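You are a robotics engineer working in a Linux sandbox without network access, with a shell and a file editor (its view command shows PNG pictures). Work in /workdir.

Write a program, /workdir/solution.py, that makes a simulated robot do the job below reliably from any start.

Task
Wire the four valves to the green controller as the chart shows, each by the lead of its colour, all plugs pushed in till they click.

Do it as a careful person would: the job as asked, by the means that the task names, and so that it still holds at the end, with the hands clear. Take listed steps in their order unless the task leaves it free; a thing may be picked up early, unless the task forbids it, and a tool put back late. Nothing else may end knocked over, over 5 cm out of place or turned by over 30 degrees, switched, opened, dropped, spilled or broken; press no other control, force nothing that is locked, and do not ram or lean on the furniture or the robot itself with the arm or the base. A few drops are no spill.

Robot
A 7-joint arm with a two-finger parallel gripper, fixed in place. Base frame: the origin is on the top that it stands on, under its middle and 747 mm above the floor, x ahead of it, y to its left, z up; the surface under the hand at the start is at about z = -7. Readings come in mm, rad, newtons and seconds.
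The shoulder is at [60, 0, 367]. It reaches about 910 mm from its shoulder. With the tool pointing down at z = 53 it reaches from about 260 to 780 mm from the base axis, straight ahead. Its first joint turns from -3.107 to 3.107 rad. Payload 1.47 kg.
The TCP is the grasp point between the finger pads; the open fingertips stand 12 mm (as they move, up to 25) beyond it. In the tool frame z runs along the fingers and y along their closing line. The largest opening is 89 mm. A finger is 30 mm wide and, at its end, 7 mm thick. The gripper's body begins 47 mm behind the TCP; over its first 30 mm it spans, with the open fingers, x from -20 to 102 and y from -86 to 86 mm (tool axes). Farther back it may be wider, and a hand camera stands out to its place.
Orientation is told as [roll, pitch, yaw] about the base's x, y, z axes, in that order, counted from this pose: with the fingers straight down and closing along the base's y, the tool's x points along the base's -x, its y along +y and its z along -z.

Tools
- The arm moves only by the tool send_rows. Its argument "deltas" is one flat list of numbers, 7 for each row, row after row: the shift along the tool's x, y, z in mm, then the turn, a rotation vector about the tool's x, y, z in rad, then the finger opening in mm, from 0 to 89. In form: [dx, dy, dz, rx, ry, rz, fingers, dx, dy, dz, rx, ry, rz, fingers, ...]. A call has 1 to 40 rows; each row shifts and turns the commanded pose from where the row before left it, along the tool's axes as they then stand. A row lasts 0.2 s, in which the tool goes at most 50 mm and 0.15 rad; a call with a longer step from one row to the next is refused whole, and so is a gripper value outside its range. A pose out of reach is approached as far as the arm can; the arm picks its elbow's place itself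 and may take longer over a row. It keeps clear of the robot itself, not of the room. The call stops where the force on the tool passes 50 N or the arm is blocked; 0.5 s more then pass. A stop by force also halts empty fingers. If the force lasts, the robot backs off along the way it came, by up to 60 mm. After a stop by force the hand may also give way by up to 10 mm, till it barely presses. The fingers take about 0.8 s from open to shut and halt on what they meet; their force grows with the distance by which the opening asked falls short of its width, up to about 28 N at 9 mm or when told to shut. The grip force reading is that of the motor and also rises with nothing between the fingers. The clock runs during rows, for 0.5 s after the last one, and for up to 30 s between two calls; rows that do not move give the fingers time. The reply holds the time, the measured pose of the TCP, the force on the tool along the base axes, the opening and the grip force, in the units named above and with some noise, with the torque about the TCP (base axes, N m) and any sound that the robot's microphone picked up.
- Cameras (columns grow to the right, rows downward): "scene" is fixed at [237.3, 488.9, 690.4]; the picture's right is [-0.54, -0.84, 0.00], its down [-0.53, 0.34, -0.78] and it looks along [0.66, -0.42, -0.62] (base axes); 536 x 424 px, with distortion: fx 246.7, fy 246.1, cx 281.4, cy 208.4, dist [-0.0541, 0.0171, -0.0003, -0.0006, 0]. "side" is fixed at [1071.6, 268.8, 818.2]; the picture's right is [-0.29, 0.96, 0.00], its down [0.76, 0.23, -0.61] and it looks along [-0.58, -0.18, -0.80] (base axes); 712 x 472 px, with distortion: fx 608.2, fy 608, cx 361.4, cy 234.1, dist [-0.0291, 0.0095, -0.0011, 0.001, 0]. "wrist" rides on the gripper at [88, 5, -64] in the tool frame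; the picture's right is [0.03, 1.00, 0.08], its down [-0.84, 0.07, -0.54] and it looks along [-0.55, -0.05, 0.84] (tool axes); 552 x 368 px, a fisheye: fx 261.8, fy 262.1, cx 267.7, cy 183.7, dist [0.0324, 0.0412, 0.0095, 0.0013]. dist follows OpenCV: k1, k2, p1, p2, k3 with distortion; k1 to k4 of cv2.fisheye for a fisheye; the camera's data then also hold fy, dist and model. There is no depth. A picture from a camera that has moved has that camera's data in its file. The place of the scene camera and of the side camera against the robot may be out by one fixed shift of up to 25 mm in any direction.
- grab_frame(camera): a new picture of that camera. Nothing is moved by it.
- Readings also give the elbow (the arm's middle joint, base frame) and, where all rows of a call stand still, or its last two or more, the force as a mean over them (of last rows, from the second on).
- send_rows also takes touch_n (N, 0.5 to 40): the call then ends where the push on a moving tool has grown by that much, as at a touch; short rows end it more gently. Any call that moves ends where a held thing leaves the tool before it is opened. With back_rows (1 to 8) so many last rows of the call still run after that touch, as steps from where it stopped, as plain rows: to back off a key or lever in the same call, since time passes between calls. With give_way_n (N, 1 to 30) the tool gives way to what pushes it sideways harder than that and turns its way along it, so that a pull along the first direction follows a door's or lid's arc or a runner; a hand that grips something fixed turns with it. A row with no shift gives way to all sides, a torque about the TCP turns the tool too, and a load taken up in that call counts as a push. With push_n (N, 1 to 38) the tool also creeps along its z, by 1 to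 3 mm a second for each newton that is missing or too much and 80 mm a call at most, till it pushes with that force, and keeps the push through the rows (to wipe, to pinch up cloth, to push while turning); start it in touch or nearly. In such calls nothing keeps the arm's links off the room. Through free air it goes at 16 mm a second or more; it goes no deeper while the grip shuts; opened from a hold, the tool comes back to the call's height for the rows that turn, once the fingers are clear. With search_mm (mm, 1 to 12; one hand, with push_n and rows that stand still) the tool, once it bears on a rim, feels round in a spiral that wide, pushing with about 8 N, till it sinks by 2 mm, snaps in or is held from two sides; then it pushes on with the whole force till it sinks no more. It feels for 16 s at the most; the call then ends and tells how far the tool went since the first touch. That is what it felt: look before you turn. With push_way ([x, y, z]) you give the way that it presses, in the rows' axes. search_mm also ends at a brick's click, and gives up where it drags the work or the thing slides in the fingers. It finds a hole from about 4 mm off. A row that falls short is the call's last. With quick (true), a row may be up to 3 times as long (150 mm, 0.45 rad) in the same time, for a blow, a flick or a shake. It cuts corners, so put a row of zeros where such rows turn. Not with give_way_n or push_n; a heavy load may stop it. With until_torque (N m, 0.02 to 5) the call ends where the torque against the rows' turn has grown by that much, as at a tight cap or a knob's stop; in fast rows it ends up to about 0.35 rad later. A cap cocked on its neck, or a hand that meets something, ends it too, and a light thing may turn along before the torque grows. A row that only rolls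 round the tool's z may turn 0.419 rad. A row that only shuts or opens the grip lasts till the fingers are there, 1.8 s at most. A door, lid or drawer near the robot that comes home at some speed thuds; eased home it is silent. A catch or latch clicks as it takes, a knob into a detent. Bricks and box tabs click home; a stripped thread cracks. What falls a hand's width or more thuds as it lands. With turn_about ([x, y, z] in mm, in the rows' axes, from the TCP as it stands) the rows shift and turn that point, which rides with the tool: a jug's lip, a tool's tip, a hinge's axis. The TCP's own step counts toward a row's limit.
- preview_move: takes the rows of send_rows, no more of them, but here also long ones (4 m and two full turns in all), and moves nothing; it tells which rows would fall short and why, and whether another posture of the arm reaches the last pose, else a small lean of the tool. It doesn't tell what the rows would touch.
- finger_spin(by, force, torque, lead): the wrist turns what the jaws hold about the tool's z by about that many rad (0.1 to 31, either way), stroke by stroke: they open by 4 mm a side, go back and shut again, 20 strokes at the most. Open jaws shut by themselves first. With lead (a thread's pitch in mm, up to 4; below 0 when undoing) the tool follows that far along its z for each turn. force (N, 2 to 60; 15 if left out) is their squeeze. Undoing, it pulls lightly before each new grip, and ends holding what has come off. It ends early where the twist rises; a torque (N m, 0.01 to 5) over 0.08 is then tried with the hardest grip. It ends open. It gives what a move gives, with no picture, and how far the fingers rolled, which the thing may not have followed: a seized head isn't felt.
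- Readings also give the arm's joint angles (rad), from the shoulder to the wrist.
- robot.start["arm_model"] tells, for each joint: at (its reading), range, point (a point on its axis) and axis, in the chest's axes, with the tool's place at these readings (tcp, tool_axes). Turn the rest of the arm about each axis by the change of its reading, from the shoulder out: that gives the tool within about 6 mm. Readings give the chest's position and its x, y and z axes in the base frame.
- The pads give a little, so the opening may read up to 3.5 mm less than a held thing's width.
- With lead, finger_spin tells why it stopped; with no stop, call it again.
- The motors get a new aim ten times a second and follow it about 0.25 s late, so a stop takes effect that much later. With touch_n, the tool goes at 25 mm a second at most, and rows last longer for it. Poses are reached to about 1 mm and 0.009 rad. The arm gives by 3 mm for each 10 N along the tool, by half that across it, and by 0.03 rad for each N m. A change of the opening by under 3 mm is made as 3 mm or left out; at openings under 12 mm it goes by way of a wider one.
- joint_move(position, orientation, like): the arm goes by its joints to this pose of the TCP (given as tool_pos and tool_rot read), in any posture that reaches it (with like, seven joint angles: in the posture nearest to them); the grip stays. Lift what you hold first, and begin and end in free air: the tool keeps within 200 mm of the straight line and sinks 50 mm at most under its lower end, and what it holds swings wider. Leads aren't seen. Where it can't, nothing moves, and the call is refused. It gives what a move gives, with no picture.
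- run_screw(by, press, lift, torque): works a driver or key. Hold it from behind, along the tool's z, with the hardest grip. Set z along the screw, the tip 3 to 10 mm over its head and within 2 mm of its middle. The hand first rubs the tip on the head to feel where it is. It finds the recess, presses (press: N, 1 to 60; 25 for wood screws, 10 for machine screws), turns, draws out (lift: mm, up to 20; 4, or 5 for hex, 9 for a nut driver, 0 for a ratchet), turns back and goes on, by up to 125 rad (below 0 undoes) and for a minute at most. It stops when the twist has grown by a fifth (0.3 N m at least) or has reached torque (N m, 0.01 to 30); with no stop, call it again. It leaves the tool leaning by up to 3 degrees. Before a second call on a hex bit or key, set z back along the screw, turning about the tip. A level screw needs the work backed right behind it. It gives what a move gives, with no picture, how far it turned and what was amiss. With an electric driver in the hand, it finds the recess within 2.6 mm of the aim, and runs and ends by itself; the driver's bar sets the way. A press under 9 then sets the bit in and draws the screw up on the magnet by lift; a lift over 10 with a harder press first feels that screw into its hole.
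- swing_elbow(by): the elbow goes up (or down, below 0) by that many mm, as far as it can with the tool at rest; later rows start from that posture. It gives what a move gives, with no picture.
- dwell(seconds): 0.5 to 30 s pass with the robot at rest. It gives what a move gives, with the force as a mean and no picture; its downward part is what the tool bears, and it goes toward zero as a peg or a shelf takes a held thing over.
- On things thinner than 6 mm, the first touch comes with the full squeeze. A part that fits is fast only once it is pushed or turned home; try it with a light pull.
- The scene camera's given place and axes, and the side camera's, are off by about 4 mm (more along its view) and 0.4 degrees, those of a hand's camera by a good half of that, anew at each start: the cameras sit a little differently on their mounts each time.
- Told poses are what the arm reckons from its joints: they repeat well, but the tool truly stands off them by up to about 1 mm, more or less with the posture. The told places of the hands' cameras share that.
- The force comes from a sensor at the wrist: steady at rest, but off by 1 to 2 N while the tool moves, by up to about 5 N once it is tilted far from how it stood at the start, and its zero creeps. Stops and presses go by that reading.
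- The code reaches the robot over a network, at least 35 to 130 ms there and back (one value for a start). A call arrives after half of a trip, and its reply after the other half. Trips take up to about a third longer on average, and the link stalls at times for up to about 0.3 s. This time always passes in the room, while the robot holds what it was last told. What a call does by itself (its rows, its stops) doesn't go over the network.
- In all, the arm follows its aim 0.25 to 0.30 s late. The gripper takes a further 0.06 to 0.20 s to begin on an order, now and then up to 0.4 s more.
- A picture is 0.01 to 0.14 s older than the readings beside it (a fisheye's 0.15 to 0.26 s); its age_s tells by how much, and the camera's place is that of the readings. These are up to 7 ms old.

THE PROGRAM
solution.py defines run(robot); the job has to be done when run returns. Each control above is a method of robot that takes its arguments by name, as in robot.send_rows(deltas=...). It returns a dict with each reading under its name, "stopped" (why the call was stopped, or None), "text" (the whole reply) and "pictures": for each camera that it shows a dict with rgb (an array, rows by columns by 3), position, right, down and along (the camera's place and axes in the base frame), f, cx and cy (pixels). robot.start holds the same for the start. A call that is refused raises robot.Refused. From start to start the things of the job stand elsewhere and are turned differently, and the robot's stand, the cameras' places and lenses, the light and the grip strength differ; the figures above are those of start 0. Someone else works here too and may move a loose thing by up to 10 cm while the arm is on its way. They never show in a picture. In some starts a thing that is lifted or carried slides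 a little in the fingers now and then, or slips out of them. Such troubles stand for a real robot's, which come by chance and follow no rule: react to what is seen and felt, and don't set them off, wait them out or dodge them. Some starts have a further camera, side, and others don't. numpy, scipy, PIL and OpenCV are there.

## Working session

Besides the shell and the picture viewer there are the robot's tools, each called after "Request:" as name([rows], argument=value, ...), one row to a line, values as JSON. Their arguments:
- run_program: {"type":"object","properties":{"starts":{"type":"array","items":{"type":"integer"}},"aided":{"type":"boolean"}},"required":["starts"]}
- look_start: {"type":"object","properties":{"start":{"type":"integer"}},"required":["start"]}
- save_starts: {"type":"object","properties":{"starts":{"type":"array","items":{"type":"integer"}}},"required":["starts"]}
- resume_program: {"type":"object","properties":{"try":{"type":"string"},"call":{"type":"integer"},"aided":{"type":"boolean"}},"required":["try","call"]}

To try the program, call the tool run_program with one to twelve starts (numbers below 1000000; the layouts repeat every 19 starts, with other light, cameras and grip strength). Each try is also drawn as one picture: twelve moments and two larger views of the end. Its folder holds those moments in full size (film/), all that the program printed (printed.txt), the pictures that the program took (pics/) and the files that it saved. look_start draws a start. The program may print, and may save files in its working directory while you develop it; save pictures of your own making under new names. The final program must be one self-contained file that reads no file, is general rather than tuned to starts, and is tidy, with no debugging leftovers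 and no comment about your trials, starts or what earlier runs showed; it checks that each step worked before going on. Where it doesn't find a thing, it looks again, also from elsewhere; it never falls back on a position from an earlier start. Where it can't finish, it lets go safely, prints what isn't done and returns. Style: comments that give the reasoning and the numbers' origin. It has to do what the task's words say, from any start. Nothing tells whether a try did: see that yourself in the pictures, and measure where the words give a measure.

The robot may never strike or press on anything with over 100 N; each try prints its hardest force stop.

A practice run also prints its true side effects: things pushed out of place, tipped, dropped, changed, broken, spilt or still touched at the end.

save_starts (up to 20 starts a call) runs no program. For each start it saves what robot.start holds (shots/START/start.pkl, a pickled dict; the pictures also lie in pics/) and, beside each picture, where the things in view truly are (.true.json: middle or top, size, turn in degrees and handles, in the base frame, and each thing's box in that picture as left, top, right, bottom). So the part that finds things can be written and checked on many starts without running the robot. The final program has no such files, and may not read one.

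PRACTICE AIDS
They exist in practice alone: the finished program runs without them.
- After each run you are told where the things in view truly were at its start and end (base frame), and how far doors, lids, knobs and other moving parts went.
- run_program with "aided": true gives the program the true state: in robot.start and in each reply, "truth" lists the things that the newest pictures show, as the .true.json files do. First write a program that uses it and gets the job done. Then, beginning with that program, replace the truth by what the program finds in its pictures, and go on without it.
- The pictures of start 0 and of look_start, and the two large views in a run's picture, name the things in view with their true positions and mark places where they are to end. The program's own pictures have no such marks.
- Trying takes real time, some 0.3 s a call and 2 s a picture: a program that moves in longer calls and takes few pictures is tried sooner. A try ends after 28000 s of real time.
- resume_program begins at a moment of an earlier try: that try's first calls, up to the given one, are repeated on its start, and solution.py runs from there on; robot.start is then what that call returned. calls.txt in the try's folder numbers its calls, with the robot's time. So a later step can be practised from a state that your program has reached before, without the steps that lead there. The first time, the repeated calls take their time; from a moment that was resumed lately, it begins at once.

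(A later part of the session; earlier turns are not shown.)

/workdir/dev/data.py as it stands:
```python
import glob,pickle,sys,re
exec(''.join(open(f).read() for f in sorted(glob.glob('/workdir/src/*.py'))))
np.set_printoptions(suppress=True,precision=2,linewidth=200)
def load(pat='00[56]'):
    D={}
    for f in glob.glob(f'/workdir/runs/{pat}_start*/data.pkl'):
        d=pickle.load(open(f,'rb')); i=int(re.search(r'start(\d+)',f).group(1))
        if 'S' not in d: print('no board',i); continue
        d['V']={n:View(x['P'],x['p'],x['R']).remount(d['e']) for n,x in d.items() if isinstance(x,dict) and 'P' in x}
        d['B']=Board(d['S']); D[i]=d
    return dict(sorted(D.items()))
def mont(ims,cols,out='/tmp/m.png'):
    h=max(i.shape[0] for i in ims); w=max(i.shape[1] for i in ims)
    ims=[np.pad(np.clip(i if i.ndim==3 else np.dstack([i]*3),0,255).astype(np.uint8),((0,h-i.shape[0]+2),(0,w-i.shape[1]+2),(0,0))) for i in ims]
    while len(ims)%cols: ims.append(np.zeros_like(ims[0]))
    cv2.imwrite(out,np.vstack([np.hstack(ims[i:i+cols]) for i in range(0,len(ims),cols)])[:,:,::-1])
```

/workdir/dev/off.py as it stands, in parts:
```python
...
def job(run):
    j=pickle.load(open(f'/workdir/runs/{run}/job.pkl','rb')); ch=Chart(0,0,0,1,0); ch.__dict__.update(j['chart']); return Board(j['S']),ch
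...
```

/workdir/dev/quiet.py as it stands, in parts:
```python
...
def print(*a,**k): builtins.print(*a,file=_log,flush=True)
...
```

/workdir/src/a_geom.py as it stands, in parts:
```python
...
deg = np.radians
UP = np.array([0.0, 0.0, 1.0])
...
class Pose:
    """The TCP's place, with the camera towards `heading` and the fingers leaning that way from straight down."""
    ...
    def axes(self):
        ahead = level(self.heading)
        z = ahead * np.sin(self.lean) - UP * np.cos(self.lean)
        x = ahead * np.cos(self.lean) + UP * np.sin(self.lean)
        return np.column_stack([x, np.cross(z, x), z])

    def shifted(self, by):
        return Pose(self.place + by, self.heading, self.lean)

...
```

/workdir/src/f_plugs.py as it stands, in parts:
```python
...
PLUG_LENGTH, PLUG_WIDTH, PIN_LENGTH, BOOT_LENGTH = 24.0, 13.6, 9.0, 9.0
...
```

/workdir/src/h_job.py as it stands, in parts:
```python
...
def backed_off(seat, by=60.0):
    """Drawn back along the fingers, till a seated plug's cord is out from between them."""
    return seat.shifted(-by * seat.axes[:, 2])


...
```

```bash
cd /workdir && python3 - <<'EOF'
import pickle,glob
d=pickle.load(open(sorted(glob.glob('shots/*/start.pkl'))[0],'rb'))
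print(d['arm_model'])
EOF
```

```text
{'at': [-1.76854, -0.93951, 1.17024, 2.18777, 0.84177, 1.48545, 2.22547], 'range': [[-3.05433, 3.05433], [-2.02458, 2.05949], [-3.05433, 3.05433], [-0.05236, 3.15905], [-3.05433, 3.05433], [-1.65806, 3.10669], [-3.05433, 3.05433]], 'point': [[60.0, 0.0, 0.0], [60.0, 0.0, 0.0], [106.5, 231.9, 173.0], [151.5, 210.6, 189.5], [408.2, -28.0, 211.9], [408.2, -28.0, 211.9], [454.5, -88.3, 114.9]], 'axis': [[0.0, 0.0, 1.0], [0.9805, -0.1965, 0.0], [0.1586, 0.7915, 0.5902], [0.4891, 0.4563, -0.7434], [0.6078, -0.7895, -0.0847], [0.7924, 0.61, -0.0003], [0.0, -0.0006, -1.0]], 'slides': [False, False, False, False, False, False, False], 'tcp': [454.5, -88.4, -34.9], 'tool_axes': [[-1.0, -0.0014, 0.0], [-0.0014, 1.0, -0.0006], [0.0, -0.0006, -1.0]]}
```

```bash
cd /workdir/dev && cat > x.py <<'EOF'
from off import *
def st(p):
    o=(p.place-247*p.axes[:,2]-[60,0,367])@p.axes
    return np.hypot(np.hypot(*o[:2])-76,o[2])
for r in sorted(x.split('/')[-1] for x in glob.glob('/workdir/runs/01[13]_start*')):
    B,ch=job(r); out={}
    for l in open(f'/workdir/runs/{r}/trace.txt'):
        a=re.findall(r'\[([^\]]*)\]',l)
        if len(a)<4: continue
        p,h,F_,q=[np.array(x.split(),float) for x in a[:4]]
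        if q[3]<0.85 and not (abs(h[1]-25)<2 and p[2]>230):
            k=tuple((p//150).tolist())
            if k not in out or q[3]<out[k][2]: out[k]=(p.round().astype(int).tolist(),h.astype(int).tolist(),float(q[3]),round(st(Pose(p,*deg(h)))))
    s=[]
    for t in (0,20,35,50,65):
        seat=Pose(B.sockets[7]+PLUG_LENGTH*UP,B.heading+deg(t),deg(-38)); seat=seat.shifted(-25*seat.axes[:,2])
        s.append(round(st(backed_off(seat,70))))
    print(r[4:],s,list(out.values()))
EOF
python3 x.py; grep -v "^    \[v[0-9]* call [0-9]*\]$" ../runs/013_start37/log.txt | grep -n -B7 "landed" | sed -e 's/  */ /g' | cut -c1-230 | head -52
```

```text
start1 [685, 613, 557, 506, 464] []
start2 [691, 618, 563, 512, 469] []
start5 [681, 608, 553, 502, 460] []
start6 [692, 620, 564, 513, 470] [([674, 136, 148], [83, -47], 0.66, 641)]
start7 [668, 595, 540, 488, 445] []
start9 [691, 619, 563, 512, 470] []
start22 [665, 592, 537, 485, 443] []
start27 [686, 614, 559, 507, 463] []
start29 [665, 593, 538, 486, 444] []
start33 [693, 620, 564, 514, 473] [([699, -169, 246], [88, 23], -0.07, 625)]
start35 [707, 635, 580, 528, 486] [([731, 204, 156], [110, -33], 0.82, 631)]
start36 [706, 633, 578, 527, 484] [([698, -183, 245], [85, 23], -0.06, 624)]
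start37 [694, 622, 566, 515, 473] []
start38 [675, 602, 547, 496, 454] []
60- approach [574. 42. -8.] [35. 50.] 16 1
61- closed [574. 42. -8.] [35. 50.] 16 1 1.2 2.9
62-laid out [395. -22. 200.]
63-SURVEY call 210 t 370.3 [4, 7]
64- loose {'r': [(350, 63, 0, 53), (677, 53, 0, 12)], 'y': [(770, 25, 0, -5), (263, -23, 0, -120)], 'g': [(707, -46, 0, -22), (217, -128, 0, 128)], 'b': []}
65-lay? red 19 True
66- approach [627. 34. -8.] [21. 50.] 16 1
67:Looking again: a finger landed on something.
68-SURVEY call 236 t 419.3 [4, 7]
69- loose {'r': [(350, 63, 0, 53), (677, 53, 0, 13)], 'y': [(264, -23, 0, -120), (769, 24, 0, -3)], 'g': [(707, -46, 0, -21), (218, -128, 0, 128)], 'b': []}
70-lay? red 18 False
71- approach [627. 34. -8.] [19. 50.] 16 1
72:Looking again: a finger landed on something.
73-SURVEY call 262 t 466.5 [4, 7]
74- loose {'r': [(350, 63, 0, 52), (677, 53, 0, 12)], 'y': [(769, 24, 0, -4), (264, -23, 0, -121)], 'g': [(707, -46, 0, -22), (218, -128, 0, 128)], 'b': []}
75-lay? red 18 False
76- approach [624. 34. -8.] [19. 50.] 16 1
77:Looking again: a finger landed on something.
--
314- push [ 0.05 -0.8 1.6 ] [-1.56 -1.2 17.81] 2.9 heard: snap
315- push [ 0.45 -1. 1.5 ] [-5.31 -4.45 26.99] 2.9 
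316- -> home
317-SURVEY call 844 t 1496.2 [0, 1, 3, 4, 5, 7]
318- loose {'r': [], 'y': [], 'g': [(707, -46, 0, -22), (218, -128, 0, 126)], 'b': []}
319-lay? green 18 True
320- approach [ 251. -166. -8.] [138. 0.] 16 -1
321:Looking again: a finger landed on something.
322-SURVEY call 870 t 1544.3 [0, 1, 3, 4, 5, 7]
323- loose {'r': [], 'y': [], 'g': [(707, -46, 0, -21), (218, -128, 0, 129)], 'b': []}
324-lay? green 18 True
325- approach [ 245. -161. -8.] [129. 0.] 16 -1
326:Looking again: a finger landed on something.
```

```bash
cd /workdir/dev && cat > tr.sh <<'EOF'
#!/bin/bash
# tr.sh RUN FROM TO
awk -v a=$2 -v b=$3 '$1>=a && $1<=b' /workdir/runs/$1/trace.txt | sed -e 's/  */ /g' -e 's/\[ /[/g' -e 's/ None//' -e 's/the force on the tool changed by as much as was asked.*/TOUCH/' | cut -c1-190
EOF
chmod +x tr.sh; ./tr.sh 013_start37 228 233; ./tr.sh 013_start37 862 867; grep -A1 -E "approach \[ ?(627|251)" ../runs/013_start37/log.txt | grep -o "v[0-9]*"; sed -n '/^plug in yellow 3/,/^plug in yellow 0/p' ../runs/013_start37/log.txt | grep -v "^    \[v[0-9]* call [0-9]*\]$" | grep -v "push\|loose\|approach" | sed -e 's/  */ /g' | cut -c1-170
```

```text
228 398.9 [632.2 -7.8 75.4] [20. 50.] F [-0.08 -0.06 -0.06] w 0.0 q [-1.06 1.28 1.05 2.26 0.32 -0.64 -1.5 ] 
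229 400.0 [632.1 -7.6 75.3] [21. 50.] F [-0.63 -0.02 -0.23] w 0.0 q [-1.06 1.28 1.05 2.26 0.32 -0.64 -1.5 ] 
231 403.2 [618.1 31. 41. ] [21. 50.] F [-0.53 0.01 -0.27] w 0.0 q [-1. 1.44 1.02 2.25 0.25 -0.77 -1.53] 
232 404.8 [618.1 31. 41. ] [21. 50.] F [-0.63 0.01 -0.33] w 15.8 q [-1. 1.44 1.02 2.25 0.25 -0.77 -1.53] 
233 408.0 [617.5 30.2 22.4] [21. 50.] F [-0.6 -0.3 0.1] w 15.8 q [-0.98 1.47 0.99 2.22 0.21 -0.76 -1.52] stopped in row 13: TOUCH
862 1523.7 [224.2 -194.9 72.7] [138. -0.] F [-0.17 -0.48 -0.75] w 0.0 q [0.68 -0.51 -1.91 2.85 -1.37 0.49 -2.34] 
863 1524.8 [224.3 -194.9 72.7] [138. -0.] F [-0.11 -0.36 -0.51] w 0.0 q [0.68 -0.51 -1.91 2.85 -1.37 0.49 -2.34] 
865 1528.0 [251.2 -165.5 38.4] [138. -0.] F [-0.13 -0.42 -0.61] w 0.0 q [1. -0.68 -2.12 2.79 -1.65 0.57 -1.99] 
866 1529.6 [251.2 -165.5 38.4] [138. -0.] F [-0.11 -0.4 -0.47] w 15.8 q [1. -0.68 -2.12 2.79 -1.65 0.57 -1.99] 
867 1532.6 [251.3 -165.5 19.8] [138. -0.] F [-0.5 -0.5 -0.1] w 15.8 q [1.06 -0.76 -2.21 2.75 -1.76 0.6 -1.92] stopped in row 12: TOUCH
v38
v43
v114
plug in yellow 3 [769. 24. -0.] [763. 25. -8.] [-3. 57.] 26 1
 closed [764. 27. -8.] [-5. 57.] 26 1 2.0 14.8
 [v54 call 317] true yellow plug [-4.6 1. 28.7] tilt 89
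 in hand [-0. 0. -0.01] 14.8 centre [-5.59 0. 31.86]
 [v55 call 323] true yellow plug [-5.4 -0.9 28.9] tilt 1
 in hand [0.27 0. 0.41] 14.8 centre [-5.33 0. 32.27]
 -> part way
 shoulder
 -> home
SURVEY call 367 t 644.4 [3, 4, 7]
plug in red 5 [677. 52. -0.] [671. 50. -8.] [17. 57.] 21 1
 closed [674. 51. -8.] [18. 57.] 21 1 2.7 14.8
 [v61 call 396] true red plug [-6.2 -0.1 28.4] tilt 94
 in hand [-0.55 0. -0.85] 14.8 centre [-6.69 0. 31.46]
 [v62 call 402] true red plug [-6. -1.5 28.5] tilt 5
 in hand [0.4 0. 0.62] 14.8 centre [-6.28 0. 32.08]
 -> on the rim
 -> part way
 shoulder
 -> home
SURVEY call 452 t 777.8 [3, 4, 5, 7]
plug in red 1 [344. 65. -0.] [340. 57. -8.] [62. 50.] 21 1
 closed [340. 59. -8.] [63. 50.] 21 1 1.0 14.8
 [v68 call 481] true red plug [-0.9 1.5 30.2] tilt 90
 in hand [-0.33 0. -0.39] 14.8 centre [-1.55 0. 31.07]
Looking again: the hand did not get through (None).
SURVEY call 489 t 862.8 [3, 4, 5, 7]
lay? red 16 True
 closed [317. 26. 2.] [75. 25.] 26 1 0.0 3.2
laid out [390. -3. 200.]
SURVEY call 521 t 925.1 [3, 4, 5, 7]
lay? red 6 False
 closed [379. -33. 8.] [138. 25.] 26 -1 0.0 2.9
laid out [391. -22. 200.]
SURVEY call 553 t 986.8 [3, 4, 5, 7]
plug in red 1 [350. -24. -0.] [358. -29. -8.] [144. 50.] 26 1
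 closed [356. -29. -8.] [139. 50.] 26 1 0.9 14.4
 [v84 call 582] true red plug [-1.7 0.5 26.1] tilt 71
 in hand [-2.1 0. -2.49] 14.4 centre [-3.1 0. 29.42]
 [v85 call 588] true red plug [-4.5 -1.4 26. ] tilt 19
 in hand [-0.33 0. -0.39] 14.4 centre [-3.42 0. 29.03]
 -> on the rim
 -> on the rim
 -> on the rim
 -> part way
 shoulder
 -> part way
 shoulder
 -> part way
Looking again: the plug did not click.
SURVEY call 662 t 1157.8 [3, 4, 5, 7]
plug in yellow 0 [345. -94. -0.] [351. -94. -8.] [176. 57.] 26 1
```

```bash
cd /workdir/dev && for d in ../runs/01[13]_*; do echo $(basename $d) $(grep "closed" $d/log.txt | grep -v fingers | awk '{print $(NF-1)}'); done; ./tr.sh 013_start37 479 489; sed -n '/^plug in red 1 \[350/,/^SURVEY/p' ../runs/013_start37/log.txt | sed -e 's/  */ /g' | cut -c1-100 | awk '/push/{n++; if(n<12) next} {print}' | head -60; python3 off.py 4 0.7 013_start37:79,83,84,85
```

```text
011_start1 -0.1 -0.5 -0.6 -0.6 -0.4 -0.4 -0.7 -0.6 -0.7 0.0 0.2 -0.4 -0.5
011_start2 0.0 0.3 -0.6 0.3 0.0 0.0 0.3 0.4 0.5 0.4 0.3 -0.4 0.0 0.0 0.0 0.0 0.0 0.0 0.0 0.0 0.0 0.0 0.0 0.0 0.0
011_start5 0.4 0.5 0.2 0.5 0.4 0.1 0.2 0.6 0.5 0.6 0.5 0.2 0.4
011_start6 0.0 -0.8 -0.3 -0.6 -0.6 -0.8 -0.6 -0.8 -0.8 -0.7 -0.4 -0.6
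011_start7 -0.5 -0.0 -0.5 -0.5 -0.1 -0.5 -0.6 -0.2 -0.6 -0.5 0.0 0.0 0.0 0.0 0.0 0.0 0.0 0.0 0.0 0.0 0.0 0.0 0.0 0.0 0.0 0.0
011_start9 0.4 0.0 0.4 0.4 0.1 -0.2 0.0 -0.1 0.2 0.2 0.0 -0.2 0.2
013_start22 0.7 0.2 0.2 0.2 0.8 0.4 0.2 0.5 0.2 0.3
013_start27 -0.3 -0.4 0.5 -0.4 0.4 -0.2 0.0 -0.2 0.4 -0.1 -0.8
013_start29 -0.1 0.1 -0.2 0.1 0.1 0.0 0.3 0.2 1.9 0.3 -3.5 0.0 0.1 0.2 0.2 -0.1 0.1 -0.1
013_start33 0.4
013_start35 0.3 0.0 -0.2 0.2 0.4 0.4 0.2 0.2 -0.1 -0.1 0.4 0.1 0.1 0.2
013_start36 -0.2 -0.7 0.6 0.0 0.8
013_start37 0.7 1.8 2.5 1.2 2.0 2.7 1.0 0.0 0.0 0.9 0.6 -0.9 0.0 0.7 2.4 1.3 2.4
013_start38 -0.7 -0.9 -0.5 -0.3 -0.6 -0.5 -0.8 0.0 -0.6 -0.9 -0.4 -0.7 -0.3 -0.9
479 819.2 [371.3 30.7 75.1] [63. 50.] F [-0.3 0.1 -0.57] w 14.8 q [0.87 0.83 -1.12 2.74 1.87 1.57 -2.92] 
480 820.2 [371.2 30.7 75.1] [63. 50.] F [-0.43 0.07 -0.62] w 14.8 q [0.87 0.83 -1.12 2.74 1.87 1.57 -2.92] 
482 preview every row is in reach
483 825.9 [346.4 -49. 150.8] [97. 17.] F [-0.28 0.16 -0.82] w 14.8 q [1.39 0.97 -1.7 2.67 1.23 1.38 -2.94] 
484 831.8 [345.8 49.6 224.5] [96. 0.] F [-0.29 0.25 -0.65] w 14.8 q [2.02 1.31 -1.97 2.7 1.11 1.5 -2.39] 
485 835.7 [336.6 103.1 191.5] [96. -15.] F [-0.1 0.1 -0.7] w 14.8 q [2.12 2.05 -1.83 2.61 1.35 1.96 -2.2 ] 
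486 851.5 [335.9 50.7 24.7] [63. 50.] F [-0.31 -0.45 -0.26] w 14.4 q [1.02 1.2 -0.98 2.79 2.22 1.88 -2.91] 
487 852.9 [335.9 50.6 24.8] [63. 50.] F [-0.27 0.13 -0.29] w 20.5 q [1.01 1.21 -0.98 2.79 2.21 1.89 -2.92] 
488 856.8 [371.3 32.7 75.2] [63. 50.] F [-0.27 0.23 -0.36] w 20.5 q [1.07 1.19 -1.22 2.77 2.05 1.9 -2.79] 
489 862.8 [370.9 32.6 200. ] [63. 0.] F [-0.17 0.36 -0.64] w 20.5 q [1.81 1.52 -1.85 2.65 1.31 1.66 -1.95] 
plug in red 1 [350. -24. -0.] [358. -29. -8.] [144. 50.] 26 1
 approach [358. -29. -8.] [144. 50.] 26 1
 [v83 call 573]
 closed [356. -29. -8.] [139. 50.] 26 1 0.9 14.4
 [v84 call 582] true red plug [-1.7 0.5 26.1] tilt 71
 in hand [-2.1 0. -2.49] 14.4 centre [-3.1 0. 29.42]
 [v85 call 588] true red plug [-4.5 -1.4 26. ] tilt 19
 in hand [-0.33 0. -0.39] 14.4 centre [-3.42 0. 29.03]
 -> on the rim
 -> on the rim
 push [ 0.65 -0.51 8.78] [-0.05 -0.03 -0.07] 14.4 
 push [ 0.75 -0.51 6.58] [-0.05 -0.07 0.12] 14.4 
 push [ 0.75 -0.51 5.68] [-0.08 -0.06 1.73] 14.4 
 push [ 0.75 -0.41 5.48] [-0.59 -0.3 6.65] 14.4 
 push [ 0.75 -0.31 5.38] [-1.1 -0.42 9.52] 14.4 
 push [ 0.65 -0.11 5.18] [-0.37 -0.53 14.44] 14.4 
 -> on the rim
 push [-0.27 1.02 8.88] [ 0.06 0. -0.02] 14.4 
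 push [-0.27 0.42 7.58] [ 0.05 -0.03 -0.09] 14.4 
 push [-0.07 0.42 6.58] [ 0.23 -0.22 2.11] 14.4 
 push [0.23 0.32 5.78] [-0.48 -0.36 4.39] 14.4 
 push [0.13 0.52 4.98] [-1.1 -0.53 6.49] 14.4 
 push [-0.07 0.52 4.78] [-0.06 -1.16 9.31] 14.4 
 push [-0.07 0.62 4.48] [-1.01 -2.7 15.31] 14.4 
 push [-0.07 0.62 4.48] [-1.94 -1.9 18.9 ] 14.4 
 push [-0.17 0.72 4.58] [-2.39 -2.54 21.8 ] 14.4 
 push [-0.07 0.92 4.38] [-3.14 -3.32 27.45] 14.4 
 push [-0.17 1.02 4.28] [-2.27 -2.3 29.51] 14.4 
 -> part way
 shoulder
 push [-0.15 -0. 9.1 ] [-0.01 0.09 -0.1 ] 6.8 
 push [-0.05 -0. 7.4 ] [ 0. -0.02 0.14] 6.8 
 push [-0.15 -0. 5.9 ] [-0.05 -0.06 0.11] 6.8 
 push [-0.05 0.1 5. ] [-0.06 -0.06 0.13] 6.8 
 push [-0.25 0.3 3.6 ] [-0.13 0.05 0.1 ] 6.8 
 push [ 0.85 -0.1 1.6 ] [-0.07 0.05 -0.01] 6.8 
 push [-0.35 -0. 0.5 ] [-0.03 0.03 0.17] 6.8 
 push [-0.15 -0.2 -1.5 ] [-0.06 0.05 0.08] 6.8 
 push [ 0.05 -0.2 -3.2 ] [-0.06 0.11 0.11] 6.8 
 -> part way
 shoulder
 push [ 0.25 -0. 10.2 ] [-0.01 0.03 0.12] 5.8 
 push [ 0.05 -0.1 7.9 ] [0.03 0.07 0.14] 5.8 
 push [0.15 0.1 7.2 ] [0.06 0.1 0.12] 5.8 
 push [-0.15 0.1 5.5 ] [0.02 0.01 0.08] 5.8 
 push [0.05 0.3 4.5 ] [0.01 0.04 0.16] 5.8 
 push [ 0.25 -0.6 2.6 ] [0.08 0.03 0.03] 5.8 
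 push [0.05 0.5 0.8 ] [0.03 0.03 0.03] 5.8 
 push [-0.75 -0.6 0.2 ] [-0.14 0.01 0.08] 5.8 
 push [ 0.15 0.6 -2. ] [-0.09 -0.05 -0.04] 5.8 
 push [ 0.05 -0.5 -3.4 ] [-0.08 -0.13 0.03] 5.8 
 -> part way
Looking again: the plug did not click.
SURVEY call 662 t 1157.8 [3, 4, 5, 7]
```

View /tmp/m.png

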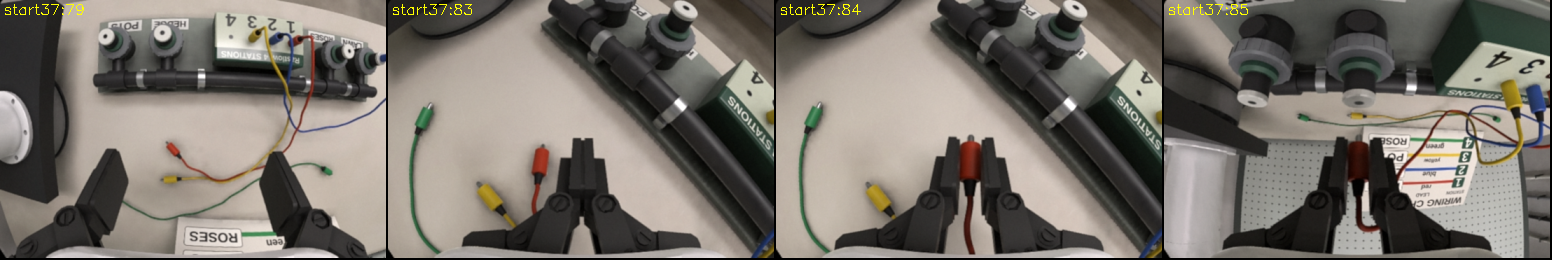

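```bash
cd /workdir/dev && cat > post.py <<'EOF'
from off import *
def trace(r):
    T={}
    for l in open(f'/workdir/runs/{r}/trace.txt'):
        a=re.findall(r'\[([^\]]*)\]',l)
        if len(a)>=4 and 'preview' not in l: T[int(l.split()[0])]=[np.array(x.split(),float) for x in a[:4]]
    return T
if __name__=='__main__':
  n=0
  for r in sorted(x.split('/')[-1] for x in glob.glob(f'/workdir/runs/{sys.argv[1]}_start*')):
    T=trace(r); L=open(f'/workdir/runs/{r}/log.txt').read()
    for b in L.split('\nplug in ')[1:]:
        b=b.split('SURVEY')[0]; c=b.split()[0]
        cs=[int(x) for x in re.findall(r'call (\d+)\].*\n  in hand',b)]; tl=re.findall(r'true '+c+r' plug [^t]* tilt (\d+).*\n  in hand',b)
        if len(cs)<2: continue
        n+=1
        q0,q1,q2=T[cs[0]-1],T[cs[1]-3],T[cs[1]-1]; ih=[np.array(x.split(),float) for x in re.findall(r'in hand \[([^\]]*)\]',b)]
        ih=[round(float(np.linalg.norm(x)*np.sign(x[2])),1) for x in ih]
        hi=re.search(r'closed.* (\S+) \S+\n',b).group(1)
        if abs(q2[3][1])>1.25 or abs(q2[3][0])>1.5 or (len(tl)>1 and int(tl[1])>=6) or 'rim' in b:
            print(r[9:],b[0],b.split()[1],q0[0][:2].round(),q0[1],'q5',q0[3][4],'stage',q1[3][:3],'seat',q2[3][:3],'tilt',*tl,ih,hi,'rim',b.count('rim'))
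  print(n)
EOF
python3 post.py '01[13]' | sed -e 's/  */ /g' -e 's/\[ /[/g' -e 's/\. / /g' -e 's/\.\]/]/g'
```

```text
1 b 4 [300 -98] [187 57] q5 -0.7 stage [2.13 -0.26 -1.95] seat [3.04 -0.83 -2.25] tilt 90 1 [-0.2, 0.0] -0.7 rim 0
1 b 7 [735 73] [23 50] q5 -0.06 stage [-0.25 0.66 0.49] seat [0.46 1.06 0.15] tilt 95 5 [-0.2, 0.0] 0.2 rim 2
2 r 5 [843 -157] [5 57] q5 -0.06 stage [-0.35 0.21 0.32] seat [0.24 0.67 0.21] tilt 90 6 [0.4, -0.5] 0.0 rim 0
2 g 2 [324 -64] [172 57] q5 -0.67 stage [-1.89 0.37 1.88] seat [-1.71 -0.71 2.21] tilt 90 1 [-0.3, 0.2] 0.4 rim 0
2 b 4 [279 -117] [174 50] q5 -0.67 stage [1.96 -0.24 -1.97] seat [2.97 -0.88 -2.3 ] tilt 90 1 [0.2, -0.3] 0.4 rim 0
5 r 1 [358 -118] [183 57] q5 -0.79 stage [-2.27 0.73 2.23] seat [-1.84 -0.21 2.52] tilt 91 1 [0.1, -0.4] 0.6 rim 0
5 b 4 [214 -182] [204 57] q5 -1.24 stage [1.77 -0.77 -1.61] seat [2.81 -0.89 -2.15] tilt 90 1 [-0.4, -0.4] 0.5 rim 0
5 b 7 [674 -102] [8 57] q5 -0.2 stage [-0.33 0.64 0.39] seat [0.27 1 0.12] tilt 96 8 [-0.2, -0.4] 0.4 rim 2
6 g 2 [326 -135] [156 57] q5 -0.61 stage [-1.89 0.32 1.84] seat [-1.76 -0.75 2.21] tilt 90 1 [-0.6, 0.4] -0.8 rim 0
6 b 4 [123 -219] [173 50] q5 -1.13 stage [1.84 -0.41 -1.84] seat [2.95 -0.91 -2.3 ] tilt 90 2 [-0.1, -0.1] -0.7 rim 0
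7 b 4 [293 -77] [169 43] q5 -0.59 stage [1.99 -0.17 -1.83] seat [3.06 -1.16 -2 ] tilt 90 1 [0.4, -0.1] -0.6 rim 0
9 y 0 [336 -22] [180 57] q5 -0.59 stage [-2.21 0.61 2.4 ] seat [-1.57 -0.12 2.59] tilt 90 1 [-0.8, 0.0] 0.1 rim 0
9 b 4 [319 -67] [214 57] q5 -0.91 stage [2.13 -0.35 -1.9 ] seat [3.06 -0.91 -2.21] tilt 90 1 [-0.5, 0.0] -0.2 rim 0
22 y 0 [249 -64] [189 57] q5 -0.71 stage [-2.35 0.59 2.48] seat [-1.64 -0.03 2.68] tilt 85 4 [0.0, -0.2] 0.2 rim 0
27 y 0 [209 -38] [179 43] q5 -0.65 stage [-2.45 0.57 2.51] seat [-1.64 -0.28 2.65] tilt 88 2 [1.5, -0.5] 0.5 rim 0
27 g 2 [258 -101] [188 50] q5 -0.79 stage [-2.11 0.29 2.14] seat [-1.88 -0.63 2.47] tilt 90 3 [0.2, -0.5] 0.4 rim 0
27 g 6 [724 -169] [-24 50] q5 0.21 stage [-0.12 0.48 0.12] seat [0.46 0.93 -0.05] tilt 94 7 [-0.3, -0.3] 0.0 rim 0
27 r 1 [246 -71] [183 43] q5 -0.74 stage [-2.44 0.59 2.45] seat [-1.84 -0.4 2.66] tilt 90 1 [0.7, -0.0] 0.4 rim 0
29 g 2 [306 -170] [160 43] q5 -0.63 stage [-2.33 0.26 2.25] seat [-2.05 -0.65 2.61] tilt 90 2 [0.7, -0.3] -0.1 rim 0
35 r 1 [323 -73] [168 57] q5 -0.75 stage [1.04 -0.78 -0.96] seat [1.54 0.29 -0.75] tilt 90 2 [-0.2, -0.2] -0.1 rim 0
36 r 1 [322 -135] [179 57] q5 -0.68 stage [-2.54 0.57 2.48] seat [-1.96 -0.24 2.61] tilt 90 3 [-0.5, -0.3] 0.6 rim 0
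36 g 2 [208 -54] [178 50] q5 -0.65 stage [-2.06 0.2 2.04] seat [-1.9 -0.7 2.41] tilt 90 1 [-0.2, -0.2] 0.8 rim 0
37 r 5 [672 8] [18 57] q5 -0.04 stage [0.06 0.2 0.09] seat [0.61 0.68 0.01] tilt 94 5 [-1.0, 0.7] 2.7 rim 1
37 r 1 [389 -4] [144 50] q5 0.21 stage [-0.23 -0.52 0.43] seat [-0.07 0.53 1.02] tilt 71 19 [-3.3, -0.5] 0.9 rim 3
37 y 0 [367 -56] [176 57] q5 -0.48 stage [-2.1 0.7 2.27] seat [-1.62 -0.03 2.67] tilt 90 0 [-0.3, 0.2] 0.6 rim 0
37 r 1 [358 -80] [170 57] q5 -0.28 stage [-0.45 -0.58 0.65] seat [-1 -0.59 1.91] tilt 75 11 [-2.8, -0.3] 0.7 rim 0
37 g 6 [752 -69] [15 57] q5 0.08 stage [0.04 0.52 0.11] seat [0.58 0.93 -0.05] tilt 90 1 [-1.0, 0.5] 2.4 rim 1
38 y 0 [213 -32] [185 43] q5 -0.68 stage [-2.4 0.58 2.48] seat [-1.56 -0.29 2.62] tilt 90 1 [-0.3, 0.2] -0.9 rim 0
38 r 1 [296 -74] [192 57] q5 -0.73 stage [-2.36 0.61 2.42] seat [-1.84 -0.22 2.63] tilt 90 2 [-1.0, 0.7] -0.9 rim 0
38 g 2 [262 -140] [199 57] q5 -0.94 stage [-1.88 0.31 1.98] seat [-1.68 -0.64 2.31] tilt 90 1 [-0.5, -0.3] -0.7 rim 0
101
```

```bash
cd /workdir/dev && cat > push2.py <<'EOF'
from off import *
rows=[]
for r in sorted(x.split('/')[-1] for x in glob.glob(f'/workdir/runs/{sys.argv[1]}_start*')):
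    L=open(f'/workdir/runs/{r}/log.txt').read()
    for b in L.split('\nplug in ')[1:]:
        b=b.split('SURVEY')[0]; g=b.split('shoulder')[0]; ok='-> home' in b
        for blk,res in re.findall(r'((?:   push.*\n)+)  -> (.*)',g):
            P=np.array([[float(x) for x in ' '.join(re.findall(r'\[([^\]]*)\]',l)).split()] for l in blk.splitlines()])
            z,f=P[:,2],P[:,5]
            if res=='home':
                k=[i for i,l in enumerate(blk.splitlines()) if 'snap' in l][0]; z,f=z[:k],f[:k]
            if len(z)==0: continue
            fm=np.maximum.accumulate(f)+np.arange(len(f))*1e-6
            at=[np.interp(x,fm,z,right=np.nan) for x in (1.5,4,10,16,22)]
            rows.append((res,ok,r[9:],b.split()[1],np.round(at,1),round(f.max())))
H=np.array([x[4] for x in rows if x[0]=='home']); print(len(H)); print(np.nanpercentile(H,[0,5,50,95,100],axis=0)); print(np.nanpercentile(H[:,[0]]-H,[0,5,50,95,100],axis=0)); print(np.nanpercentile(H[:,[1]]-H,[0,5,50,95,100],axis=0))
for x in sorted(rows,key=lambda x:x[0]):
    if x[0]!='home': print(*x)
EOF
python3 push2.py '01[123]' | sed -e 's/  */ /g'
```

```text
102
[[6.7 5.3 3.4 3.1 0.6 ]
 [7.3 5.91 4.1 3.5 0.93]
 [8.25 7.1 5.4 4.2 2.9 ]
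 [8.9 7.99 6.46 5.1 4.2 ]
 [9.4 8.8 7. 5.9 4.5 ]]
[[0. 0. 1.8 2.9 4.2 ]
 [0. 0.6 2.1 3.34 4.35]
 [0. 1.2 3. 4.1 5.9 ]
 [0. 1.7 3.8 4.86 7.45]
 [0. 1.9 4.2 5.3 7.9 ]]
[[-1.9 0. 0.9 2.1 3.5 ]
 [-1.7 0. 1.1 2.38 3.53]
 [-1.2 0. 1.8 3.1 5. ]
 [-0.6 0. 2.4 3.72 6.6 ]
 [ 0. 0. 3.2 4.6 6.9 ]]
on the rim True 1 7 [8.8 8.7 8.6 nan nan] 12
on the rim True 1 7 [8.7 8.5 8.4 nan nan] 12
on the rim True 5 7 [9.3 9.3 9. nan nan] 11
on the rim True 5 7 [9.1 9. 9. nan nan] 10
on the rim True 11 3 [8.3 8.2 8. nan nan] 12
on the rim False 11 0 [7.9 7.9 7.8 nan nan] 13
on the rim False 11 0 [8.1 8. 7.9 nan nan] 11
on the rim False 11 0 [7.8 7.6 7.5 nan nan] 11
on the rim False 11 0 [8.1 7.4 7.3 nan nan] 11
on the rim True 11 0 [8.2 8.1 8. nan nan] 13
on the rim True 37 5 [8.2 8.1 8. nan nan] 11
on the rim False 37 1 [6.7 5.3 4.9 nan nan] 13
on the rim False 37 1 [7.1 6.7 6.5 nan nan] 11
on the rim False 37 1 [5.8 5.6 5.4 nan nan] 14
on the rim True 37 6 [8.4 8.4 8.2 nan nan] 12
part way True 1 0 [8.4 7. 5.3 4.1 2. ] 22
part way True 6 5 [7.4 6.9 5.6 4.2 0.5] 27
part way False 11 0 [1.3 0.7 0.5 0.4 0.3] 26
part way True 37 3 [7.2 6.5 4.7 3.7 2.1] 30
part way True 37 5 [7.6 6.3 4.8 3.5 2.2] 30
part way False 37 1 [6.9 5.9 4.7 4.5 4.6] 30
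part way True 37 1 [8. 7.1 5.8 5.6 5.4] 30
```

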